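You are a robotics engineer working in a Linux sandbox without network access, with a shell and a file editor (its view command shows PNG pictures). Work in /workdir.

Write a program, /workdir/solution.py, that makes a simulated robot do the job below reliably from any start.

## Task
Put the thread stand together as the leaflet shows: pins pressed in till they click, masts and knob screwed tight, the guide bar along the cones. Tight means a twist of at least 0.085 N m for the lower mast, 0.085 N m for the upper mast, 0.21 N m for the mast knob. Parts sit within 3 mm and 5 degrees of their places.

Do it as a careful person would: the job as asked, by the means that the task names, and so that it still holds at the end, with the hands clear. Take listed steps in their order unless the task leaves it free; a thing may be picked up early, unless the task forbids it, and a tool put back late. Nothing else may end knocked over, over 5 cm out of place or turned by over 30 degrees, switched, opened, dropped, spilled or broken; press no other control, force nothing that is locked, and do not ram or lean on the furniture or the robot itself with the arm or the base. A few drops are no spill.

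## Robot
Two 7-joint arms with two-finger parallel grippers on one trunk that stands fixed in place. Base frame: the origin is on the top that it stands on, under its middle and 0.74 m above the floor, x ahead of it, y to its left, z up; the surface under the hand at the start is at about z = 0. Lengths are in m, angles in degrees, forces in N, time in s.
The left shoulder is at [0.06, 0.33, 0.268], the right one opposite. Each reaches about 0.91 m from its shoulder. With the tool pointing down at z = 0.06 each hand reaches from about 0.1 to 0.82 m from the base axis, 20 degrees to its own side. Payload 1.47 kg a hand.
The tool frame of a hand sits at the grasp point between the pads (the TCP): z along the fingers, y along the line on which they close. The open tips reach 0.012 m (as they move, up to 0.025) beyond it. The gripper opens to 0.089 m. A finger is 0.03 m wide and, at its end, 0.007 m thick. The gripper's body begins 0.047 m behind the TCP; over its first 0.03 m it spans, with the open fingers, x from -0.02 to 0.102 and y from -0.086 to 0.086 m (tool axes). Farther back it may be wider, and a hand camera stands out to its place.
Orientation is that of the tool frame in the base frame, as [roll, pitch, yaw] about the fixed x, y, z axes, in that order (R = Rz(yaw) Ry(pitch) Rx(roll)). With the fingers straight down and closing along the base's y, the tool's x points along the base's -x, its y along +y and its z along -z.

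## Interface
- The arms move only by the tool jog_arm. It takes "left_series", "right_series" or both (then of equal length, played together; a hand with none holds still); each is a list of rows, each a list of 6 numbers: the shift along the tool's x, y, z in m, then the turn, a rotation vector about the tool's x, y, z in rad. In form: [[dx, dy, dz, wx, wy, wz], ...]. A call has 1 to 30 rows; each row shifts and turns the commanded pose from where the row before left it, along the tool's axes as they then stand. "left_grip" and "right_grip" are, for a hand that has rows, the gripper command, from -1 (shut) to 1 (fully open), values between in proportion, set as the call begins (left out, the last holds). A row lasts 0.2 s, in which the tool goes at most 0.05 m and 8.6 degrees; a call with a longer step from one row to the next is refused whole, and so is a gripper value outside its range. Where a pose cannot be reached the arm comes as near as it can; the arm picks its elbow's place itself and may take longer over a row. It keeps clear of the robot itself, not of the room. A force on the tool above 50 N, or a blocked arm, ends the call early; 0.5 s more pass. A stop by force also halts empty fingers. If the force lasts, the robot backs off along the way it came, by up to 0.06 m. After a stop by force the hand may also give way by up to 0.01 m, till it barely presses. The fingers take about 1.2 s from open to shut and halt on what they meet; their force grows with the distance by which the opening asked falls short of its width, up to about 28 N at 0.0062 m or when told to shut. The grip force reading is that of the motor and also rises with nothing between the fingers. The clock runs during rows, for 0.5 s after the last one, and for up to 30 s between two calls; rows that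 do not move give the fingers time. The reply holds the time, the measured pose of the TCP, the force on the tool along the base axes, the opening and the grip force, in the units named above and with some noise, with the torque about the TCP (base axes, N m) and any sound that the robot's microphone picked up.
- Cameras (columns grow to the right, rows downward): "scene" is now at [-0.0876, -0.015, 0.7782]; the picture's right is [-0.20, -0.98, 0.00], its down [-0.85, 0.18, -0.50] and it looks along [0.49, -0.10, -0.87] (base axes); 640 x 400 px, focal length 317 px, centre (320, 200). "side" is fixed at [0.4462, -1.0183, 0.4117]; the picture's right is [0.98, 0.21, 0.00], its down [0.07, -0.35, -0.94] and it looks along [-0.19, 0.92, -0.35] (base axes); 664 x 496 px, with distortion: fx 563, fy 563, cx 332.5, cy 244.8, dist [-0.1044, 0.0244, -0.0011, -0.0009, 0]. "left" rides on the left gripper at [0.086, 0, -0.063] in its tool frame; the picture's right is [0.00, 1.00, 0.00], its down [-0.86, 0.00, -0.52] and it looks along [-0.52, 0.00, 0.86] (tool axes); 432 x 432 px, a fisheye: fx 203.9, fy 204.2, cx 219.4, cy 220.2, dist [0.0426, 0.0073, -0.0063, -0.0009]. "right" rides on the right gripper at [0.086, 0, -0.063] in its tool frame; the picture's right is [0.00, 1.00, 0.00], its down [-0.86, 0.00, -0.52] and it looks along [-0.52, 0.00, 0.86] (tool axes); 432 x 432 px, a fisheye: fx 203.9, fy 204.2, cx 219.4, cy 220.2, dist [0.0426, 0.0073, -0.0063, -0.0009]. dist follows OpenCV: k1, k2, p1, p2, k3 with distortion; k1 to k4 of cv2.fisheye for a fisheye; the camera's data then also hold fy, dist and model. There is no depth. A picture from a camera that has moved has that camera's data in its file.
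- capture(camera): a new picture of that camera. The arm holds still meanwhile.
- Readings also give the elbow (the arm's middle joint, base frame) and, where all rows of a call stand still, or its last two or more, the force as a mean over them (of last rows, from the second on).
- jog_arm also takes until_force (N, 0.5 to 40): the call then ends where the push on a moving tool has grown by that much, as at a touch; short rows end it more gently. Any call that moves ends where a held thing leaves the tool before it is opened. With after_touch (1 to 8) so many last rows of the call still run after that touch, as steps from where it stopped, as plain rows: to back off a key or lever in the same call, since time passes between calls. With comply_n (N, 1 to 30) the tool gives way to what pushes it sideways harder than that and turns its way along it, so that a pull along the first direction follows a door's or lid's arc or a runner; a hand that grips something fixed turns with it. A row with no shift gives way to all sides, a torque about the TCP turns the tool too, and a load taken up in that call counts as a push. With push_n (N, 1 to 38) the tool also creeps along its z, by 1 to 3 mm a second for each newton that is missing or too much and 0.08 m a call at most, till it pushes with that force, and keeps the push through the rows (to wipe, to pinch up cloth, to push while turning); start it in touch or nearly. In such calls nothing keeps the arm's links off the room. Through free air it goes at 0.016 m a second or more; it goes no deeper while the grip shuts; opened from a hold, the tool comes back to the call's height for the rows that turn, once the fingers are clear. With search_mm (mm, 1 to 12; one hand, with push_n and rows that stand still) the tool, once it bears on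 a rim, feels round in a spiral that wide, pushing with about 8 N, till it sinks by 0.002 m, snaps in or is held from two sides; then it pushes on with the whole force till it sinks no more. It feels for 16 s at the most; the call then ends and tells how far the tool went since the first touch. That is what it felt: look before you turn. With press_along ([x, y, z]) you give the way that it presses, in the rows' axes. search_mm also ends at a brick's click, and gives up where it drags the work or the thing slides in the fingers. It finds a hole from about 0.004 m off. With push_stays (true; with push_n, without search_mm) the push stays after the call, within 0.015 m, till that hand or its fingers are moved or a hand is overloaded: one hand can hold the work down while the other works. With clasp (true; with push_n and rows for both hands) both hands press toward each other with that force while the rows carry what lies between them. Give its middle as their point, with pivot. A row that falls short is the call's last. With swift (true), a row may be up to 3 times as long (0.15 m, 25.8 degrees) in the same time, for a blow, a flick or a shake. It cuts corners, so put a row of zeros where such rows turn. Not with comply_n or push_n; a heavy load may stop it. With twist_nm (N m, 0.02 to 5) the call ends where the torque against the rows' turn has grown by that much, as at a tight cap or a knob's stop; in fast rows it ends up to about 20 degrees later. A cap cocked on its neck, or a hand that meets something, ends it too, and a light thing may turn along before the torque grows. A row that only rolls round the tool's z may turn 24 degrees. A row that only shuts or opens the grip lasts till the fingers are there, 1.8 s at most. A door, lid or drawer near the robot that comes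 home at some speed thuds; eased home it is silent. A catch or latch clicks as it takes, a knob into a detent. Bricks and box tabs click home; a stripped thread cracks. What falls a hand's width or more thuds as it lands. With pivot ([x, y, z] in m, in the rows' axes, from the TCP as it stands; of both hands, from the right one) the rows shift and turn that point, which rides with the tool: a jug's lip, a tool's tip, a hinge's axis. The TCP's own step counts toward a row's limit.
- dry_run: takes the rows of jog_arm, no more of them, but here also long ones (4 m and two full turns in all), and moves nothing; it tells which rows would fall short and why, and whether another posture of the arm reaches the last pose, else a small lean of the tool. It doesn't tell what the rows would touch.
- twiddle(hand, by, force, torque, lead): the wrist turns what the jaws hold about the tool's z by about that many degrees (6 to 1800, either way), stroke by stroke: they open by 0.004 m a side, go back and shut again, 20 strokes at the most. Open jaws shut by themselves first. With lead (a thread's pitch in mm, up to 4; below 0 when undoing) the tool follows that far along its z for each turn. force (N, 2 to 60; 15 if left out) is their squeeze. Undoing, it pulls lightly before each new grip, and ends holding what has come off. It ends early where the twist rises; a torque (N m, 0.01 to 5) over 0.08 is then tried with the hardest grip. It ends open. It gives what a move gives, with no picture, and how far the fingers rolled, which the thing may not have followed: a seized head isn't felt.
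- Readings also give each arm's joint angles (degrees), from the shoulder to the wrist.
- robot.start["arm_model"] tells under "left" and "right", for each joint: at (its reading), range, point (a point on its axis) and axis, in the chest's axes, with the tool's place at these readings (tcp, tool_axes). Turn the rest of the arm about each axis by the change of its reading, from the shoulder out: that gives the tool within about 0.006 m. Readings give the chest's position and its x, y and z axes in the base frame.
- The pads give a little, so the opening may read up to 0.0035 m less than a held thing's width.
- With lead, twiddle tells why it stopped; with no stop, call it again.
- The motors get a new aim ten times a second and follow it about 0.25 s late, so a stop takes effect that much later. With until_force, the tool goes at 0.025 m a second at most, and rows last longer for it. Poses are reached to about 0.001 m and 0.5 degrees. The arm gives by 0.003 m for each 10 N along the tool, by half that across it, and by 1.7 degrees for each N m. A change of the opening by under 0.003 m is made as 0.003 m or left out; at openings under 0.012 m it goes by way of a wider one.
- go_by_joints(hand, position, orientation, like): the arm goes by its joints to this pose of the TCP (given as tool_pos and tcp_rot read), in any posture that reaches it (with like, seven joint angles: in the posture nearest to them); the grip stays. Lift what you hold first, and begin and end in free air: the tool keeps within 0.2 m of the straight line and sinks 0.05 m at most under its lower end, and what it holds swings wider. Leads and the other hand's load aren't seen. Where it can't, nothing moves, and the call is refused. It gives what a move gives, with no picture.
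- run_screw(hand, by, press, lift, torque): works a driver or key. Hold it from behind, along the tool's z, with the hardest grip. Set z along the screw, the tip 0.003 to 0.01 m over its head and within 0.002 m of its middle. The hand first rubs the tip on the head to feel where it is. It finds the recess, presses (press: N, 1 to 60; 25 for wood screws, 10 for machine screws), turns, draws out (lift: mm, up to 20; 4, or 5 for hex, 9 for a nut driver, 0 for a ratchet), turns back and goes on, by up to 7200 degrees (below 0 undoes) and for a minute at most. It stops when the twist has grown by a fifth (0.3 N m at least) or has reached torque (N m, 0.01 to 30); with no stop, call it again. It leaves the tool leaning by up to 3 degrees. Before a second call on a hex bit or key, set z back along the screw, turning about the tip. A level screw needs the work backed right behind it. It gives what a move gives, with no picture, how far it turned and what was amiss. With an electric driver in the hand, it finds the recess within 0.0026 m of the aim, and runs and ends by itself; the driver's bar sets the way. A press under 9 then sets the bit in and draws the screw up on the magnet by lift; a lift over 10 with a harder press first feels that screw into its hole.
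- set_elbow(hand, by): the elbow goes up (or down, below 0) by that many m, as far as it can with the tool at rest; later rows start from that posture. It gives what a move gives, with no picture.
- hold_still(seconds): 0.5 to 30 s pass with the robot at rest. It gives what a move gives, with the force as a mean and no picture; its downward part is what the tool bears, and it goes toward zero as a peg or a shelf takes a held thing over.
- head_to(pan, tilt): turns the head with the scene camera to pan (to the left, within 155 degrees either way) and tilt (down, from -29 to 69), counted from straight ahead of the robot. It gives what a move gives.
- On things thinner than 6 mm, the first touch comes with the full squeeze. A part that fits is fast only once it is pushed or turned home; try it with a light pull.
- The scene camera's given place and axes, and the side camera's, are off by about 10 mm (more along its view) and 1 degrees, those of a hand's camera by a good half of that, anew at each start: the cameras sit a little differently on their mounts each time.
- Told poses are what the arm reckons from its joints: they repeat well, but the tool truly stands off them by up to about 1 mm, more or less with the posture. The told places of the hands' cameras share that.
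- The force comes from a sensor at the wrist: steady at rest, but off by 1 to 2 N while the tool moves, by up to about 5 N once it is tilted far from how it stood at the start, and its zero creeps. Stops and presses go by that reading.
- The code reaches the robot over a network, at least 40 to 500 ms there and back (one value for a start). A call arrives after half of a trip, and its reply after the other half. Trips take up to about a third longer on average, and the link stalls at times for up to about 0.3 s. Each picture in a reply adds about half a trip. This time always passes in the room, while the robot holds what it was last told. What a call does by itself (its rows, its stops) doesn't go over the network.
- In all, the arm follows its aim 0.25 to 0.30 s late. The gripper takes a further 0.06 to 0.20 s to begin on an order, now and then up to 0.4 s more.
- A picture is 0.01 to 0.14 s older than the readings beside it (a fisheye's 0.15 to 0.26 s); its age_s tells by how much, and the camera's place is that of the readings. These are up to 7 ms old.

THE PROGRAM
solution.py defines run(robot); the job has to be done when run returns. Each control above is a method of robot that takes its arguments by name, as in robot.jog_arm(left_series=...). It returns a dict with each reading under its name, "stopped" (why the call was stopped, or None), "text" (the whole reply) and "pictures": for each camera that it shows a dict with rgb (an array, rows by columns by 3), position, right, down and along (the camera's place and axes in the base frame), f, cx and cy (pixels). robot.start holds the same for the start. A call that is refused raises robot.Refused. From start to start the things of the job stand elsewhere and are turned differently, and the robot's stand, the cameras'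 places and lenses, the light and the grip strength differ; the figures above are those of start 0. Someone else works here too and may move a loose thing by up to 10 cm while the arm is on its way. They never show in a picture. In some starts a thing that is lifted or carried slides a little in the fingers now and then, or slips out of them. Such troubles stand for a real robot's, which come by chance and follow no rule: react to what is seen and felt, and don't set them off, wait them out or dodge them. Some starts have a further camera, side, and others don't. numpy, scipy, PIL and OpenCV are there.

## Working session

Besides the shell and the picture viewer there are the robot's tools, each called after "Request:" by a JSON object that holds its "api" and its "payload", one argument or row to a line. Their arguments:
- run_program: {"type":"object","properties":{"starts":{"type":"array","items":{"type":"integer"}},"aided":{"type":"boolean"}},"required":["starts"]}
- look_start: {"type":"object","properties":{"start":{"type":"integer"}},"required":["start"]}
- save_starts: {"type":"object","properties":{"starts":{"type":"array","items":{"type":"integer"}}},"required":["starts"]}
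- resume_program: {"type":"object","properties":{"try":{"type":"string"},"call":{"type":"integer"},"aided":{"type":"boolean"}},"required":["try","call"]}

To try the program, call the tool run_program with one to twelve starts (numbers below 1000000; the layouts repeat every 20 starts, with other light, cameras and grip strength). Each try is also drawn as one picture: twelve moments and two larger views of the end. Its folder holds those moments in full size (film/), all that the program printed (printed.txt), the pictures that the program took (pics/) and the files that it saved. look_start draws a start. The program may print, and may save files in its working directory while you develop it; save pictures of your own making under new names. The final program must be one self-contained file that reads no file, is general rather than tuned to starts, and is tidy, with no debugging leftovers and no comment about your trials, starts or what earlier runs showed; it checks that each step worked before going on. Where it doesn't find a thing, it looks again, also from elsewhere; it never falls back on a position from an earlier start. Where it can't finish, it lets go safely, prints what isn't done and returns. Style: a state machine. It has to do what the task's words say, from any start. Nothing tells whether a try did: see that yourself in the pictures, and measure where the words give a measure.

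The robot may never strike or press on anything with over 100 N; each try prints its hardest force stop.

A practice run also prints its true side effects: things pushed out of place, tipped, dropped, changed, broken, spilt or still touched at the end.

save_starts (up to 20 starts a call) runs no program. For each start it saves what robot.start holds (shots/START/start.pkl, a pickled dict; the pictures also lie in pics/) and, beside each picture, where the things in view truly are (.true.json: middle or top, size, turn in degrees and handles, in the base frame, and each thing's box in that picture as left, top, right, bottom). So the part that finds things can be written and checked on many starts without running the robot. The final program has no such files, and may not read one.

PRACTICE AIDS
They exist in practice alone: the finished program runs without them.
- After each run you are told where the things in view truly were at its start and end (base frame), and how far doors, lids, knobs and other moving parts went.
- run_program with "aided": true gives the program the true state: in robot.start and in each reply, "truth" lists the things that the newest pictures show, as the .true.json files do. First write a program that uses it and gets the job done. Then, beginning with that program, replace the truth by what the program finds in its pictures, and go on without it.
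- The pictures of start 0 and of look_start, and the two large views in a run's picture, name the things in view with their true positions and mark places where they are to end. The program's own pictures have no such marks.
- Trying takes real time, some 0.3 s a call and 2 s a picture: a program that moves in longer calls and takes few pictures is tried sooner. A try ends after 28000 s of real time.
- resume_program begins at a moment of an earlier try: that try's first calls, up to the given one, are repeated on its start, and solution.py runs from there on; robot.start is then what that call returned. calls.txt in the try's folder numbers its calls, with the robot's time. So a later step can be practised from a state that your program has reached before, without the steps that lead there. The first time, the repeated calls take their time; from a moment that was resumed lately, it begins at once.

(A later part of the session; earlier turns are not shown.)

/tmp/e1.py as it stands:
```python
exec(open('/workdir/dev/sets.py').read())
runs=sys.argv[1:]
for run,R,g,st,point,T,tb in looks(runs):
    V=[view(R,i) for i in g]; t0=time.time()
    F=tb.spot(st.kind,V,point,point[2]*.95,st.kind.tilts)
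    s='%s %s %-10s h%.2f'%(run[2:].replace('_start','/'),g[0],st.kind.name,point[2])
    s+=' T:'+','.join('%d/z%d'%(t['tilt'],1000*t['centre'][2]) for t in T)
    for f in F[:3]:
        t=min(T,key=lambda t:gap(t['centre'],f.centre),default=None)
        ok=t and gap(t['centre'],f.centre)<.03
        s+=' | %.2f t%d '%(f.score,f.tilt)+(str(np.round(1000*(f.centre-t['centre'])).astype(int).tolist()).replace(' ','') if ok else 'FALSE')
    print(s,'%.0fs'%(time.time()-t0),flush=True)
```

Request:
{"api": "run_program", "payload": {
  "starts": [22,27,29,31,32,34,38,25],
  "aided": true
}}

```text
start 22: the program ran to its end; ended at 590 s after 312 calls; force stops 2, the hardest at 56 N; side effects: none; picture: runs/018_start22/film.png
truly, at the start (base frame, m): thread stand base middle [0.314, -0.101, 0.017], turned -83.0 degrees; cone holder middle [0.103, 0.239, 0.018], turned 77.0 degrees; quilting thread cone middle [0.494, -0.362, 0.058], turned 35.0 degrees; cone holder middle [0.254, 0.177, 0.026], turned -82.0 degrees; quilting thread cone middle [0.494, -0.492, 0.058], turned -40.0 degrees; cone holder middle [0.253, 0.101, 0.026], turned -82.0 degrees; quilting thread cone middle [0.492, -0.157, 0.022], turned -8.0 degrees; stand pincushion middle [0.346, 0.09, 0.027], turned -20.0 degrees; guide bar middle [0.296, -0.395, 0.022], turned -83.0 degrees; cone pin middle [0.373, 0.26, 0.053], turned -82.0 degrees; cone pin middle [0.382, 0.195, 0.053], turned -82.0 degrees; cone pin middle [0.392, 0.131, 0.053], turned -82.0 degrees; lower mast middle [0.356, -0.302, 0.067], turned -83.0 degrees; upper mast middle [0.376, -0.471, 0.06], turned -83.0 degrees; mast knob middle [0.38, -0.514, 0.019], turned -83.0 degrees; pin board middle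 [0.313, 0.185, 0.011], turned -82.0 degrees
truly, at the end (base frame, m): thread stand base middle [0.295, 0.011, 0.017], turned -33.0 degrees; cone holder middle [0.103, 0.239, 0.018], turned 77.0 degrees; quilting thread cone middle [0.371, -0.175, 0.05], turned 60.0 degrees; cone holder middle [0.218, 0.264, 0.026], turned -98.0 degrees; quilting thread cone middle [0.494, -0.492, 0.058], turned -40.0 degrees; cone holder middle [0.196, 0.192, 0.026], turned -99.0 degrees; quilting thread cone middle [0.492, -0.157, 0.022], turned -8.0 degrees; stand pincushion middle [0.291, 0.18, 0.027], turned -37.0 degrees; guide bar middle [0.323, -0.264, 0.012], turned -7.0 degrees; cone pin middle [0.233, 0.179, 0.012], turned 143.0 degrees; cone pin middle [0.284, -0.019, 0.06], turned -61.0 degrees; cone pin middle [0.264, 0.143, 0.006], turned 60.0 degrees; lower mast middle [0.319, 0.048, 0.083], turned -125.0 degrees; upper mast middle [0.319, 0.048, 0.179], turned 90.0 degrees; mast knob middle [0.454, -0.361, 0.022], turned 138.0 degrees; cone board middle [0.384, -0.384, 0.011], turned -83.0 degrees
sim 590 real 1078 cpu 67 left holder/pick:  is now the measured one; middle holder/pick: part is not where it was; pincushion/pick: part is not where it was

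start 27: the program ran to its end; ended at 609 s after 369 calls; force stops 0; side effects: none; picture: runs/018_start27/film.png
truly, at the start (base frame, m): thread stand base middle [0.271, -0.134, 0.017], turned -91.0 degrees; cone holder middle [0.123, 0.245, 0.018], turned -77.0 degrees; quilting thread cone middle [0.463, -0.429, 0.05], turned 124.0 degrees; cone holder middle [0.323, 0.212, 0.026], turned -176.0 degrees; quilting thread cone middle [0.396, -0.521, 0.058], turned 148.0 degrees; cone holder middle [0.246, 0.045, 0.026], turned 1.0 degrees; quilting thread cone middle [0.452, -0.246, 0.022], turned 176.0 degrees; stand pincushion middle [0.312, 0.039, 0.027], turned -82.0 degrees; guide bar middle [0.213, -0.423, 0.022], turned -91.0 degrees; cone pin middle [0.372, 0.199, 0.053], turned -91.0 degrees; cone pin middle [0.371, 0.134, 0.053], turned -91.0 degrees; cone pin middle [0.37, 0.069, 0.053], turned -91.0 degrees; lower mast middle [0.284, -0.339, 0.067], turned -91.0 degrees; upper mast middle [0.281, -0.509, 0.06], turned -91.0 degrees; mast knob middle [0.258, -0.453, 0.019], turned -77.0 degrees; thread stand leaflet middle [0.583, -0.157, 0.133], turned -91.0 degrees
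truly, at the end (base frame, m): thread stand base middle [0.271, -0.134, 0.017], turned -91.0 degrees; cone holder middle [0.123, 0.245, 0.018], turned -77.0 degrees; quilting thread cone middle [0.463, -0.429, 0.05], turned 124.0 degrees; cone holder middle [0.276, 0.006, 0.028], turned 108.0 degrees; quilting thread cone middle [0.235, -0.133, 0.07], turned -137.0 degrees; cone holder middle [0.233, -0.021, 0.038], turned -4.0 degrees; quilting thread cone middle [0.452, -0.246, 0.022], turned 176.0 degrees; stand pincushion middle [0.316, 0.044, 0.027], turned -87.0 degrees; guide bar middle [0.25, -0.343, 0.012], turned -45.0 degrees; cone pin middle [0.235, -0.217, 0.06], turned -158.0 degrees; cone pin middle [0.248, 0.094, 0.014], turned -87.0 degrees; cone pin middle [0.239, -0.059, 0.06], turned 169.0 degrees; lower mast middle [0.316, -0.135, 0.083], turned -30.0 degrees; upper mast middle [0.313, -0.266, 0.027], turned 18.0 degrees; mast knob middle [0.258, -0.453, 0.019], turned -77.0 degrees; pin board middle [0.301, 0.137, 0.011], turned -91.0 degrees
sim 609 real 1115 cpu 69 knob/pick: g is in the fingers' way; pincushion/pick: g is in the fingers' way

start 29: the program ran to its end; ended at 564 s after 602 calls; force stops 1, the hardest at 62 N; side effects: none; picture: runs/018_start29/film.png
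truly, at the start (base frame, m): thread stand base middle [0.25, 0.034, 0.017], turned -84.0 degrees; cone holder middle [0.041, 0.431, 0.018], turned -82.0 degrees; quilting thread cone middle [0.396, -0.242, 0.058], turned -84.0 degrees; cone holder middle [0.221, 0.335, 0.026], turned 21.0 degrees; quilting thread cone middle [0.398, -0.445, 0.022], turned 8.0 degrees; cone holder middle [0.181, 0.223, 0.026], turned -84.0 degrees; quilting thread cone middle [0.386, -0.15, 0.058], turned -84.0 degrees; stand pincushion middle [0.255, 0.237, 0.027], turned -64.0 degrees; guide bar middle [0.229, -0.26, 0.022], turned -84.0 degrees; cone pin middle [0.307, 0.377, 0.053], turned -84.0 degrees; cone pin middle [0.314, 0.313, 0.053], turned -84.0 degrees; cone pin middle [0.321, 0.248, 0.053], turned -84.0 degrees; lower mast middle [0.289, -0.168, 0.067], turned -84.0 degrees; upper mast middle [0.308, -0.337, 0.06], turned -84.0 degrees; mast knob middle [0.28, -0.424, 0.011], turned -3.0 degrees; thread stand leaflet middle [0.507, 0.135, 0.133], turned -85.0 degrees
truly, at the end (base frame, m): thread stand base middle [0.25, 0.034, 0.017], turned -84.0 degrees; cone holder middle [0.041, 0.431, 0.018], turned -82.0 degrees; quilting thread cone middle [0.396, -0.242, 0.058], turned -84.0 degrees; cone holder middle [0.262, 0.372, 0.026], turned 23.0 degrees; quilting thread cone middle [0.399, -0.445, 0.022], turned 8.0 degrees; cone holder middle [0.175, 0.192, 0.026], turned -108.0 degrees; quilting thread cone middle [0.386, -0.15, 0.058], turned -84.0 degrees; stand pincushion middle [0.263, 0.242, 0.027], turned -71.0 degrees; guide bar middle [0.229, -0.26, 0.022], turned -84.0 degrees; cone pin middle [0.292, 0.269, 0.051], turned -118.0 degrees; cone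 pin middle [0.255, -0.03, 0.026], turned -173.0 degrees; cone pin middle [0.214, 0.211, 0.012], turned 21.0 degrees; lower mast middle [0.294, 0.039, 0.083], turned -60.0 degrees; upper mast middle [0.303, -0.149, 0.06], turned -63.0 degrees; mast knob middle [0.282, -0.412, 0.014], turned -3.0 degrees; cone board middle [0.317, -0.25, 0.011], turned -84.0 degrees
sim 564 real 1208 cpu 85 middle holder/pick: part is not where it was; pincushion/pick: part is not where it was; guide bar/plan: ay to take the guide bar; yellow cone/find:  is now the measured one

start 31: the program ran to its end; ended at 691 s after 396 calls; force stops 1, the hardest at 55 N; side effects: none; picture: runs/018_start31/film.png
truly, at the start (base frame, m): thread stand base middle [0.279, -0.027, 0.017], turned -82.0 degrees; cone holder middle [0.214, 0.397, 0.018], turned 39.0 degrees; quilting thread cone middle [0.466, -0.279, 0.058], turned -165.0 degrees; cone holder middle [0.282, 0.188, 0.026], turned 47.0 degrees; quilting thread cone middle [0.486, -0.393, 0.058], turned -51.0 degrees; cone holder middle [0.205, 0.159, 0.026], turned -82.0 degrees; quilting thread cone middle [0.466, -0.112, 0.022], turned 8.0 degrees; stand pincushion middle [0.254, 0.322, 0.027], turned -166.0 degrees; guide bar middle [0.269, -0.322, 0.022], turned -82.0 degrees; cone pin middle [0.325, 0.318, 0.053], turned -82.0 degrees; cone pin middle [0.335, 0.253, 0.053], turned -82.0 degrees; cone pin middle [0.344, 0.189, 0.053], turned -82.0 degrees; lower mast middle [0.326, -0.228, 0.067], turned -82.0 degrees; upper mast middle [0.35, -0.396, 0.06], turned -82.0 degrees; mast knob middle [0.336, -0.312, 0.019], turned -82.0 degrees; thread stand leaflet middle [0.576, 0.003, 0.133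], turned -80.0 degrees
truly, at the end (base frame, m): thread stand base middle [0.279, -0.027, 0.017], turned -82.0 degrees; cone holder middle [0.194, 0.416, 0.018], turned 29.0 degrees; quilting thread cone middle [0.466, -0.279, 0.058], turned -165.0 degrees; cone holder middle [0.27, 0.08, 0.038], turned 46.0 degrees; quilting thread cone middle [0.486, -0.393, 0.058], turned -51.0 degrees; cone holder middle [0.23, 0.05, 0.038], turned -83.0 degrees; quilting thread cone middle [0.412, -0.001, 0.022], turned 28.0 degrees; stand pincushion middle [0.255, 0.374, 0.019], turned -139.0 degrees; guide bar middle [0.298, -0.254, 0.018], turned -88.0 degrees; cone pin middle [0.285, 0.112, 0.006], turned -90.0 degrees; cone pin middle [0.334, 0.254, 0.053], turned -99.0 degrees; cone pin middle [0.343, 0.189, 0.053], turned -86.0 degrees; lower mast middle [0.324, -0.021, 0.083], turned -58.0 degrees; upper mast middle [0.324, -0.021, 0.18], turned -38.0 degrees; mast knob middle [0.391, -0.212, 0.019], turned -119.0 degrees; thread stand leaflet middle [0.576, 0.003, 0.133], turned -80.0 degrees
sim 691 real 1229 cpu 76

start 32: the program ran to its end; ended at 709 s after 348 calls; force stops 0; side effects: none; picture: runs/018_start32/film.png
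truly, at the start (base frame, m): thread stand base middle [0.285, -0.159, 0.017], turned -93.0 degrees; cone holder middle [0.11, 0.233, 0.018], turned -75.0 degrees; quilting thread cone middle [0.463, -0.46, 0.05], turned 109.0 degrees; cone holder middle [0.334, 0.186, 0.026], turned 170.0 degrees; quilting thread cone middle [0.371, -0.654, 0.022], turned 7.0 degrees; cone holder middle [0.307, 0.014, 0.026], turned 172.0 degrees; quilting thread cone middle [0.416, -0.369, 0.058], turned 177.0 degrees; stand pincushion middle [0.444, 0.014, 0.023], turned -48.0 degrees; guide bar middle [0.217, -0.445, 0.022], turned -93.0 degrees; cone pin middle [0.397, 0.171, 0.053], turned -93.0 degrees; cone pin middle [0.394, 0.106, 0.053], turned -93.0 degrees; cone pin middle [0.391, 0.041, 0.053], turned -93.0 degrees; lower mast middle [0.291, -0.364, 0.067], turned -93.0 degrees; upper mast middle [0.282, -0.534, 0.06], turned -93.0 degrees; mast knob middle [0.277, -0.609, 0.011], turned 118.0 degrees; pin board middle [0.324, 0.11, 0.011], turned -93.0 degrees
truly, at the end (base frame, m): thread stand base middle [0.285, -0.159, 0.017], turned -93.0 degrees; cone holder middle [0.11, 0.233, 0.018], turned -75.0 degrees; quilting thread cone middle [0.463, -0.46, 0.05], turned 109.0 degrees; cone holder middle [0.268, 0.126, 0.026], turned 170.0 degrees; quilting thread cone middle [0.371, -0.654, 0.022], turned 7.0 degrees; cone holder middle [0.318, 0.026, 0.026], turned -159.0 degrees; quilting thread cone middle [0.38, -0.435, 0.03], turned 144.0 degrees; stand pincushion middle [0.455, 0.001, 0.019], turned 144.0 degrees; guide bar middle [0.362, -0.208, 0.025], turned 18.0 degrees; cone pin middle [0.261, -0.204, 0.063], turned -140.0 degrees; cone pin middle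 [0.246, 0.021, 0.012], turned -179.0 degrees; cone pin middle [0.31, -0.071, 0.063], turned -96.0 degrees; lower mast middle [0.297, -0.33, 0.067], turned -89.0 degrees; upper mast middle [0.33, -0.161, 0.072], turned -11.0 degrees; mast knob middle [0.481, -0.291, 0.015], turned -7.0 degrees; cone board middle [0.305, -0.45, 0.011], turned -93.0 degrees
sim 708 real 1168 cpu 63 left holder/pick: part is not where it was; middle holder/pick: part is not where it was

start 34: the program ran to its end; ended at 755 s after 431 calls; force stops 0; side effects: none; picture: runs/018_start34/film.png
truly, at the start (base frame, m): thread stand base middle [0.306, -0.076, 0.017], turned -77.0 degrees; cone holder middle [0.125, 0.248, 0.022], turned -178.0 degrees; quilting thread cone middle [0.565, -0.309, 0.05], turned 107.0 degrees; cone holder middle [0.211, 0.179, 0.026], turned -77.0 degrees; quilting thread cone middle [0.605, -0.484, 0.022], turned 68.0 degrees; cone holder middle [0.217, 0.103, 0.026], turned -77.0 degrees; quilting thread cone middle [0.462, -0.243, 0.058], turned -77.0 degrees; stand pincushion middle [0.285, 0.206, 0.027], turned -78.0 degrees; guide bar middle [0.319, -0.371, 0.022], turned -77.0 degrees; cone pin middle [0.324, 0.272, 0.053], turned -77.0 degrees; cone pin middle [0.338, 0.208, 0.053], turned -77.0 degrees; cone pin middle [0.353, 0.145, 0.053], turned -77.0 degrees; lower mast middle [0.369, -0.272, 0.067], turned -77.0 degrees; upper mast middle [0.407, -0.438, 0.06], turned -77.0 degrees; mast knob middle [0.394, -0.393, 0.019], turned -63.0 degrees; cone board middle [0.405, -0.351, 0.011], turned -77.0 degrees
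truly, at the end (base frame, m): thread stand base middle [0.306, -0.076, 0.017], turned -77.0 degrees; cone holder middle [0.124, 0.248, 0.022], turned -179.0 degrees; quilting thread cone middle [0.597, -0.356, 0.05], turned 107.0 degrees; cone holder middle [0.211, 0.179, 0.026], turned -69.0 degrees; quilting thread cone middle [0.605, -0.484, 0.022], turned 68.0 degrees; cone holder middle [0.216, 0.102, 0.026], turned -78.0 degrees; quilting thread cone middle [0.462, -0.243, 0.058], turned -77.0 degrees; stand pincushion middle [0.263, -0.108, 0.038], turned -63.0 degrees; guide bar middle [0.323, -0.335, 0.02], turned -61.0 degrees; cone pin middle [0.297, -0.088, 0.063], turned -89.0 degrees; cone pin middle [0.337, 0.208, 0.053], turned -85.0 degrees; cone pin middle [0.253, -0.002, 0.059], turned -116.0 degrees; lower mast middle [0.35, -0.066, 0.083], turned -54.0 degrees; upper mast middle [0.407, -0.438, 0.06], turned -77.0 degrees; mast knob middle [0.395, -0.393, 0.019], turned -64.0 degrees; cone board middle [0.405, -0.351, 0.011], turned -77.0 degrees
sim 754 real 1315 cpu 87 knob/pick: g is in the fingers' way; red cone/pick: part is not where it was

start 38: the program ran to its end; ended at 665 s after 430 calls; force stops 0; side effects: none; picture: runs/018_start38/film.png
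truly, at the start (base frame, m): thread stand base middle [0.275, 0.026, 0.017], turned -84.0 degrees; cone holder middle [0.209, 0.445, 0.018], turned 149.0 degrees; quilting thread cone middle [0.501, -0.225, 0.05], turned 153.0 degrees; cone holder middle [0.212, 0.291, 0.026], turned -84.0 degrees; quilting thread cone middle [0.533, -0.299, 0.022], turned 108.0 degrees; cone holder middle [0.268, 0.369, 0.026], turned 150.0 degrees; quilting thread cone middle [0.432, -0.137, 0.058], turned 154.0 degrees; stand pincushion middle [0.39, 0.371, 0.023], turned -159.0 degrees; guide bar middle [0.251, -0.268, 0.022], turned -84.0 degrees; cone pin middle [0.335, 0.369, 0.053], turned -84.0 degrees; cone pin middle [0.342, 0.304, 0.053], turned -84.0 degrees; cone pin middle [0.348, 0.239, 0.053], turned -84.0 degrees; lower mast middle [0.312, -0.177, 0.067], turned -84.0 degrees; upper mast middle [0.33, -0.346, 0.06], turned -84.0 degrees; mast knob middle [0.341, -0.24, 0.019], turned -56.0 degrees; thread stand leaflet middle [0.576, 0.078, 0.133], turned -81.0 degrees
truly, at the end (base frame, m): thread stand base middle [0.275, 0.026, 0.017], turned -84.0 degrees; cone holder middle [0.209, 0.445, 0.018], turned 149.0 degrees; quilting thread cone middle [0.501, -0.225, 0.05], turned 153.0 degrees; cone holder middle [0.24, 0.299, 0.026], turned -23.0 degrees; quilting thread cone middle [0.298, 0.005, 0.042], turned 52.0 degrees; cone holder middle [0.178, 0.044, 0.028], turned 80.0 degrees; quilting thread cone middle [0.432, -0.137, 0.058], turned 154.0 degrees; stand pincushion middle [0.441, 0.391, 0.019], turned 42.0 degrees; guide bar middle [0.252, -0.268, 0.022], turned -84.0 degrees; cone pin middle [0.079, 0.088, 0.006], turned -49.0 degrees;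 cone pin middle [0.358, 0.236, 0.026], turned 78.0 degrees; cone pin middle [0.238, 0.108, 0.06], turned -103.0 degrees; lower mast middle [0.319, 0.03, 0.083], turned -64.0 degrees; upper mast middle [0.352, -0.11, 0.024], turned 56.0 degrees; mast knob middle [0.387, -0.27, 0.019], turned 82.0 degrees; thread stand leaflet middle [0.576, 0.078, 0.133], turned -81.0 degrees
sim 665 real 1219 cpu 73 guide bar/pick: g is in the fingers' way

start 25: the program ran to its end; ended at 541 s after 294 calls; force stops 0; side effects: none; picture: runs/018_start25/film.png
truly, at the start (base frame, m): thread stand base middle [0.293, -0.127, 0.017], turned -87.0 degrees; cone holder middle [0.094, 0.215, 0.018], turned -134.0 degrees; quilting thread cone middle [0.404, -0.418, 0.058], turned -114.0 degrees; cone holder middle [0.242, 0.14, 0.026], turned -87.0 degrees; quilting thread cone middle [0.541, -0.577, 0.022], turned 46.0 degrees; cone holder middle [0.397, 0.03, 0.024], turned -84.0 degrees; quilting thread cone middle [0.506, -0.404, 0.05], turned -123.0 degrees; stand pincushion middle [0.29, 0.212, 0.027], turned -175.0 degrees; guide bar middle [0.257, -0.42, 0.022], turned -87.0 degrees; cone pin middle [0.368, 0.213, 0.053], turned -87.0 degrees; cone pin middle [0.371, 0.148, 0.053], turned -87.0 degrees; cone pin middle [0.375, 0.083, 0.053], turned -87.0 degrees; lower mast middle [0.322, -0.331, 0.067], turned -87.0 degrees; upper mast middle [0.332, -0.501, 0.06], turned -87.0 degrees; mast knob middle [0.302, -0.428, 0.019], turned -169.0 degrees; thread stand leaflet middle [0.594, -0.105, 0.133], turned -89.0 degrees
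truly, at the end (base frame, m): thread stand base middle [0.293, -0.127, 0.017], turned -87.0 degrees; cone holder middle [0.094, 0.215, 0.018], turned -134.0 degrees; quilting thread cone middle [0.394, -0.471, 0.058], turned -114.0 degrees; cone holder middle [0.238, 0.143, 0.026], turned -88.0 degrees; quilting thread cone middle [0.541, -0.577, 0.022], turned 46.0 degrees; cone holder middle [0.433, 0.039, 0.022], turned -42.0 degrees; quilting thread cone middle [0.506, -0.404, 0.05], turned -123.0 degrees; stand pincushion middle [0.318, -0.272, 0.02], turned 171.0 degrees; guide bar middle [0.247, -0.422, 0.022], turned -82.0 degrees; cone pin middle [0.309, -0.12, 0.026], turned 69.0 degrees; cone pin middle [0.365, 0.031, 0.011], turned 57.0 degrees; cone pin middle [0.341, 0.111, 0.014], turned -13.0 degrees; lower mast middle [0.32, -0.092, 0.033], turned -54.0 degrees; upper mast middle [0.334, -0.312, 0.06], turned -63.0 degrees; mast knob middle [0.282, -0.46, 0.021], turned -72.0 degrees; cone board middle [0.344, -0.415, 0.011], turned -87.0 degrees
sim 541 real 970 cpu 65 left holder/pick: part is not where it was; middle holder/pick: part is not where it was; guide bar/pick: part is not where it was; red cone/pick: part is not where it was
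```

```bash
cd /workdir; for s in 22 25 27 29 31 32 34 38; do echo == $s; grep -h "DROPPED\|real drop\|GBJ" runs/018_start$s/log.txt | sed 's/array//; s/  */ /g; s/from \[[^]]*\]//; s/DROPPED//' | cut -c1-130 | awk '{printf "%s |", $0}' | sed 's/ at / /g; s/dist//g; s/[][()]//g' | cut -c1-900; echo; done; grep -h -B4 -A1 "passed its" runs/018_start{22,29,31}/log.txt | grep -v "pic\|SETBACK\|skip" | cut -c1-210
```

```text
== 22
 19.2 GBJ -7.9, -43.8, -31.5, 130.3, -21.0, 88.9, 23.8 -> -54.8, -34.8, -0.2, 131.3, 0.1, 83.8, 0.4 | 173.6  left pin  0.36 , 0.083, 0.016  0.021 | 229.9  middle pin   0.279, -0.105, 0.06   0.001 | 284.6  right pin  0.332, 0.037, 0.043  0.002 | 358.1  knob   0.454, -0.361, 0.022  0.115 | 409.6  lower mast   0.359, -0.095, 0.083  0.001 | 459.6  upper mast   0.359, -0.095, 0.18   0.002 | 528.9  guide bar   0.323, -0.264, 0.012  0.001 | 577.1  red cone   0.371, -0.175, 0.05   0.002 |

== 25
 166.8  left pin  0.346, 0.11 , 0.014  0.053 | 221.8  middle pin  0.365, 0.031, 0.011  0.052 | 267.1 GBJ 4.3, -49.7, -37.4, 129.2, -27.5, 93.5, 31.5 -> -55.1, -35.0, -0.1, 131.0, 0.1, 84.1, 0.2 | 283.9  right pin   0.309, -0.214, 0.031  0.048 | 350.3  knob   0.282, -0.46 , 0.021  0.238 | 403.2  lower mast   0.32 , -0.092, 0.033  0.069 | 455.4  upper mast   0.334, -0.312, 0.06   0.001 | 519.4  pincushion   0.318, -0.272, 0.02   0.069 |

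== 27
 60.1 GBJ -4.3, -45.9, -33.2, 130.5, -23.2, 89.9, 26.0 -> -54.7, -35.5, -0.4, 131.9, 0.0, 83.4, -0.3 | 154.8 GBJ -9.0, -43.3, -30.8, 130.3, -20.6, 88.7, 23.2 -> -54.8, -35.1, -0.1, 131.4, -0.2, 83.4, 0.4 | 171.6  left pin   0.239, -0.059, 0.06   0.011 | 221.4  middle pin  0.248, 0.093, 0.014  0.106 | 280.7  right pin   0.235, -0.217, 0.06   0.002 | 353.6  lower mast   0.316, -0.135, 0.083  0.0 | 401.9  upper mast   0.313, -0.266, 0.027  0.064 | 448.7  left holder   0.239, -0.017, 0.038  0.001 | 495.8  middle holder  0.279, 0.007, 0.028  0.014 | 521.1 GBJ -10.1, -43.3, -30.2, 130.4, -20.2, 88.7, 22.2 -> -54.8, -35.4, -0.4, 131.4, -0.2, 83.8, -0.3 | 550.9  guide bar   0.25 , -0.343, 0.012  0.009 | 597.5  yellow cone   0.235, -0.133, 0.07   0.001 |

== 29
 153.7  left pin  0.214, 0.211, 0.012  0.06 | 198.9  middle pin  0.292, 0.269, 0.051  0.001 | 245.1  right pin   0.255, -0.03 , 0.026  0.051 | 262.9 GBJ 10.9, -53.8, -39.7, 128.9, -31.3, 96.4, 35.9 -> -54.7, -35.2, -0.1, 131.5, -0.4, 83.9, 0.4 | 312.4  knob   0.282, -0.412, 0.014  0.081 | 356.2  lower mast  0.294, 0.039, 0.083  0.002 | 405.5  upper mast   0.303, -0.149, 0.06   0.001 | 444.7 GBJ -51.4, -22.8, 136.3, 127.5, 77.2, 5.7, -58.0 -> 132.8, 24.6, -48.6, 127.1, 80.0, 8.2, -59.2 | 457.3  left holder  0.041, 0.431, 0.018  0.253 | 486.3 GBJ 1.1, -47.2, -36.1, 129.5, -25.6, 91.8, 29.2 -> -55.1, -34.4, 0.2, 131.1, -0.1, 83.7, 0.0 | 552.7 GBJ 9.7, 30.0, 63.4, 83.0, -27.0, 83.2, 6.6 -> 56.9, 17.6, -0.8, 84.0, 0.0, 78.3, -10.0 |

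== 31
 163.0  left pin     | 197.5  middle pin     | 230.4  right pin  0.243, 0.038, 0.026  0.05 | 300.2  knob   0.402, -0.136, 0.011  0.108 | 351.2  lower mast   0.324, -0.021, 0.083  0.002 | 370.0 GBJ -3.8, -46.0, -33.5, 130.1, -23.3, 90.5, 26.3 -> -54.9, -35.4, -0.2, 131.5, -0.1, 83.8, -0.1 | 403.6  upper mast   0.324, -0.021, 0.18   0.0 | 459.3  left holder  0.231, 0.051, 0.038  0.001 | 505.4  middle holder  0.27 , 0.08 , 0.038  0.007 | 523.6 GBJ -8.8, -43.2, -31.3, 130.3, -20.6, 88.8, 22.9 -> -55.2, -34.8, 0.1, 131.4, -0.2, 83.6, -0.1 | 558.4  pincushion  0.255, 0.374, 0.019  0.208 | 578.2 GBJ 30.0, -68.2, -43.2, 127.0, -42.0, 108.2, 49.8 -> -53.2, -34.9, -1.3, 131.6, -0.7, 83.3, 0.5 | 609.9  guide bar   0.298, -0.254, 0.018  0.017 | 678.8  blue cone   0.412, -0.001, 0.022  0.109 |

== 32
 149.2 GBJ -146.2, 70.6, 137.1, 126.0, -43.5, 111.2, 52.3 -> -55.3, -34.7, 0.3, 130.9, 0.4, 83.9, -0.3 | 188.5  left pin  0.246, 0.021, 0.012  0.064 | 248.2  middle pin   0.31 , -0.071, 0.063  0.001 | 317.1  right pin   0.261, -0.204, 0.063  0.002 | 391.0  knob   0.481, -0.291, 0.015  0.16 | 414.5 GBJ -103.7, -43.7, 32.3, 129.9, 21.8, 89.5, -24.7 -> -55.0, -34.7, -0.2, 131.2, 0.2, 83.6, -0.2 | 451.2  lower mast   0.297, -0.33 , 0.067  0.002 | 509.2  upper mast   0.33 , -0.161, 0.072  0.001 | 585.5  pincushion  0.455, 0.001, 0.019  0.136 | 642.5  guide bar   0.362, -0.208, 0.025  0.051 | 693.7  blue cone   0.38 , -0.435, 0.03   0.075 |

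== 34
 65.3 GBJ 5.8, -50.6, -38.0, 129.6, -28.4, 93.6, 32.5 -> -54.6, -35.3, -0.4, 131.8, 0.0, 83.4, 0.2 | 142.9 GBJ -138.4, 77.9, 138.6, 125.4, -47.5, 118.2, 58.6 -> -54.9, -35.5, -0.3, 131.7, 0.2, 83.5, -0.2 | 179.5  left pin   0.253, -0.002, 0.059  0.001 | 232.8  middle pin     | 277.5  right pin   0.297, -0.088, 0.063  0.0 | 351.2  lower mast   0.35 , -0.066, 0.083  0.001 | 561.9 GBJ 1.5, -48.7, -36.1, 130.2, -26.3, 91.6, 29.7 -> -54.5, -35.4, -0.6, 131.8, 0.0, 83.1, -0.2 | 608.5  left holder     | 641.7  middle holder     | 670.5 GBJ -9.2, -43.6, -30.9, 130.5, -20.7, 88.7, 22.9 -> -55.1, -35.1, -0.4, 131.4, 0.0, 83.7, -0.4 | 686.5  pincushion   0.263, -0.108, 0.038  0.11 | 734.4  guide bar   0.323, -0.335, 0.02   0.002 |

== 38
 62.4 GBJ -5.4, -44.7, -32.9, 130.1, -22.2, 89.8, 24.9 -> -55.0, -34.8, -0.3, 131.3, 0.1, 83.8, -0.4 | 166.0  left pin  0.238, 0.108, 0.06   0.006 | 213.8  middle pin  0.358, 0.239, 0.026  0.069 | 262.1  right pin  0.079, 0.088, 0.006  0.194 | 275.6 GBJ -0.6, -46.8, -34.9, 129.8, -24.9, 91.2, 27.9 -> -54.8, -35.0, 0.2, 131.3, -0.2, 83.6, -0.1 | 328.3  knob   0.387, -0.27 , 0.019  0.062 | 373.0  lower mast  0.319, 0.03 , 0.083  0.001 | 419.5  upper mast   0.324, -0.044, 0.072  0.002 | 463.4 GBJ -0.4, -47.2, -35.4, 129.8, -25.1, 91.7, 28.3 -> -54.9, -34.9, -0.3, 131.3, -0.3, 83.9, 0.2 | 478.8  left holder  0.24 , 0.299, 0.026  0.028 | 525.6  middle holder  0.24 , 0.022, 0.038  0.001 | 573.4  pincushion  0.441, 0.391, 0.019  0.15 | 653.5  yellow cone  0.298, 0.005, 0.042  0.035 |

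 459.6 DROPPED upper mast from [ 0.357 -0.094  0.242] at [array([ 0.359, -0.095,  0.18 ])] dist 0.002
 466.1     jog r series=18 grip=1.0 -> [368.8, -100.8, 184.7] F [-0.1, 0.2, 4.2] w 0.0888 q7 29.3 {'stopped': 'row 12 (right): the force on the tool passed its limit at 53 N (the readings are from afte'} 
 466.1 NEXT upper mast call 244
 466.1 PLAN left holder call 244
 466.1   plan right lean 0 slant 0 roll 68->71 w 37.8 cost 0.21 cpu 0.3
 466.1 PICK left holder call 245
 471.2     jog r series=23 grip=0.27 -> [303.6, 48.7, 183.6] F [2.2, -1.4, 3.4] w 0.056 q7 -42.4 {'stopped': 'row 16 (right): the force on the tool passed its limit at 56 N (the readings are from afte'} 
 471.2 NEXT left holder call 246
--
 544.5    dry: left : row 3, 4, 5, 6, 7, 8, 9, 10, 11, 12, 13 (row 3: the arm would meet the other arm; short by 0.016 m and 5.0 degrees; anothe
 552.7    GBJ [9.7, 30.0, 63.4, 83.0, -27.0, 83.2, 6.6] -> [56.9, 17.6, -0.8, 84.0, 0.0, 78.3, -10.0]
 563.7     jog r series=19 grip=1.0 -> [213.3, -211.1, 255.9] F [2.6, -2.1, 1.9] w 0.0884 q7 -48.8 {'stopped': 'row 3 (left): the force on the tool passed its limit at 62 N (the readings are from after '} 
--
 403.6 DROPPED upper mast from [ 0.324 -0.021  0.244] at [array([ 0.324, -0.021,  0.18 ])] dist 0.0
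 408.0     jog r series=18 grip=1.0 -> [361.1, -15.2, 184.7] F [0.0, -0.3, 0.1] w 0.0888 q7 -97.4 {'stopped': 'row 4 (right): the force on the tool passed its limit at 55 N (the readings are from after'} 
 408.0 NEXT upper mast call 228
```

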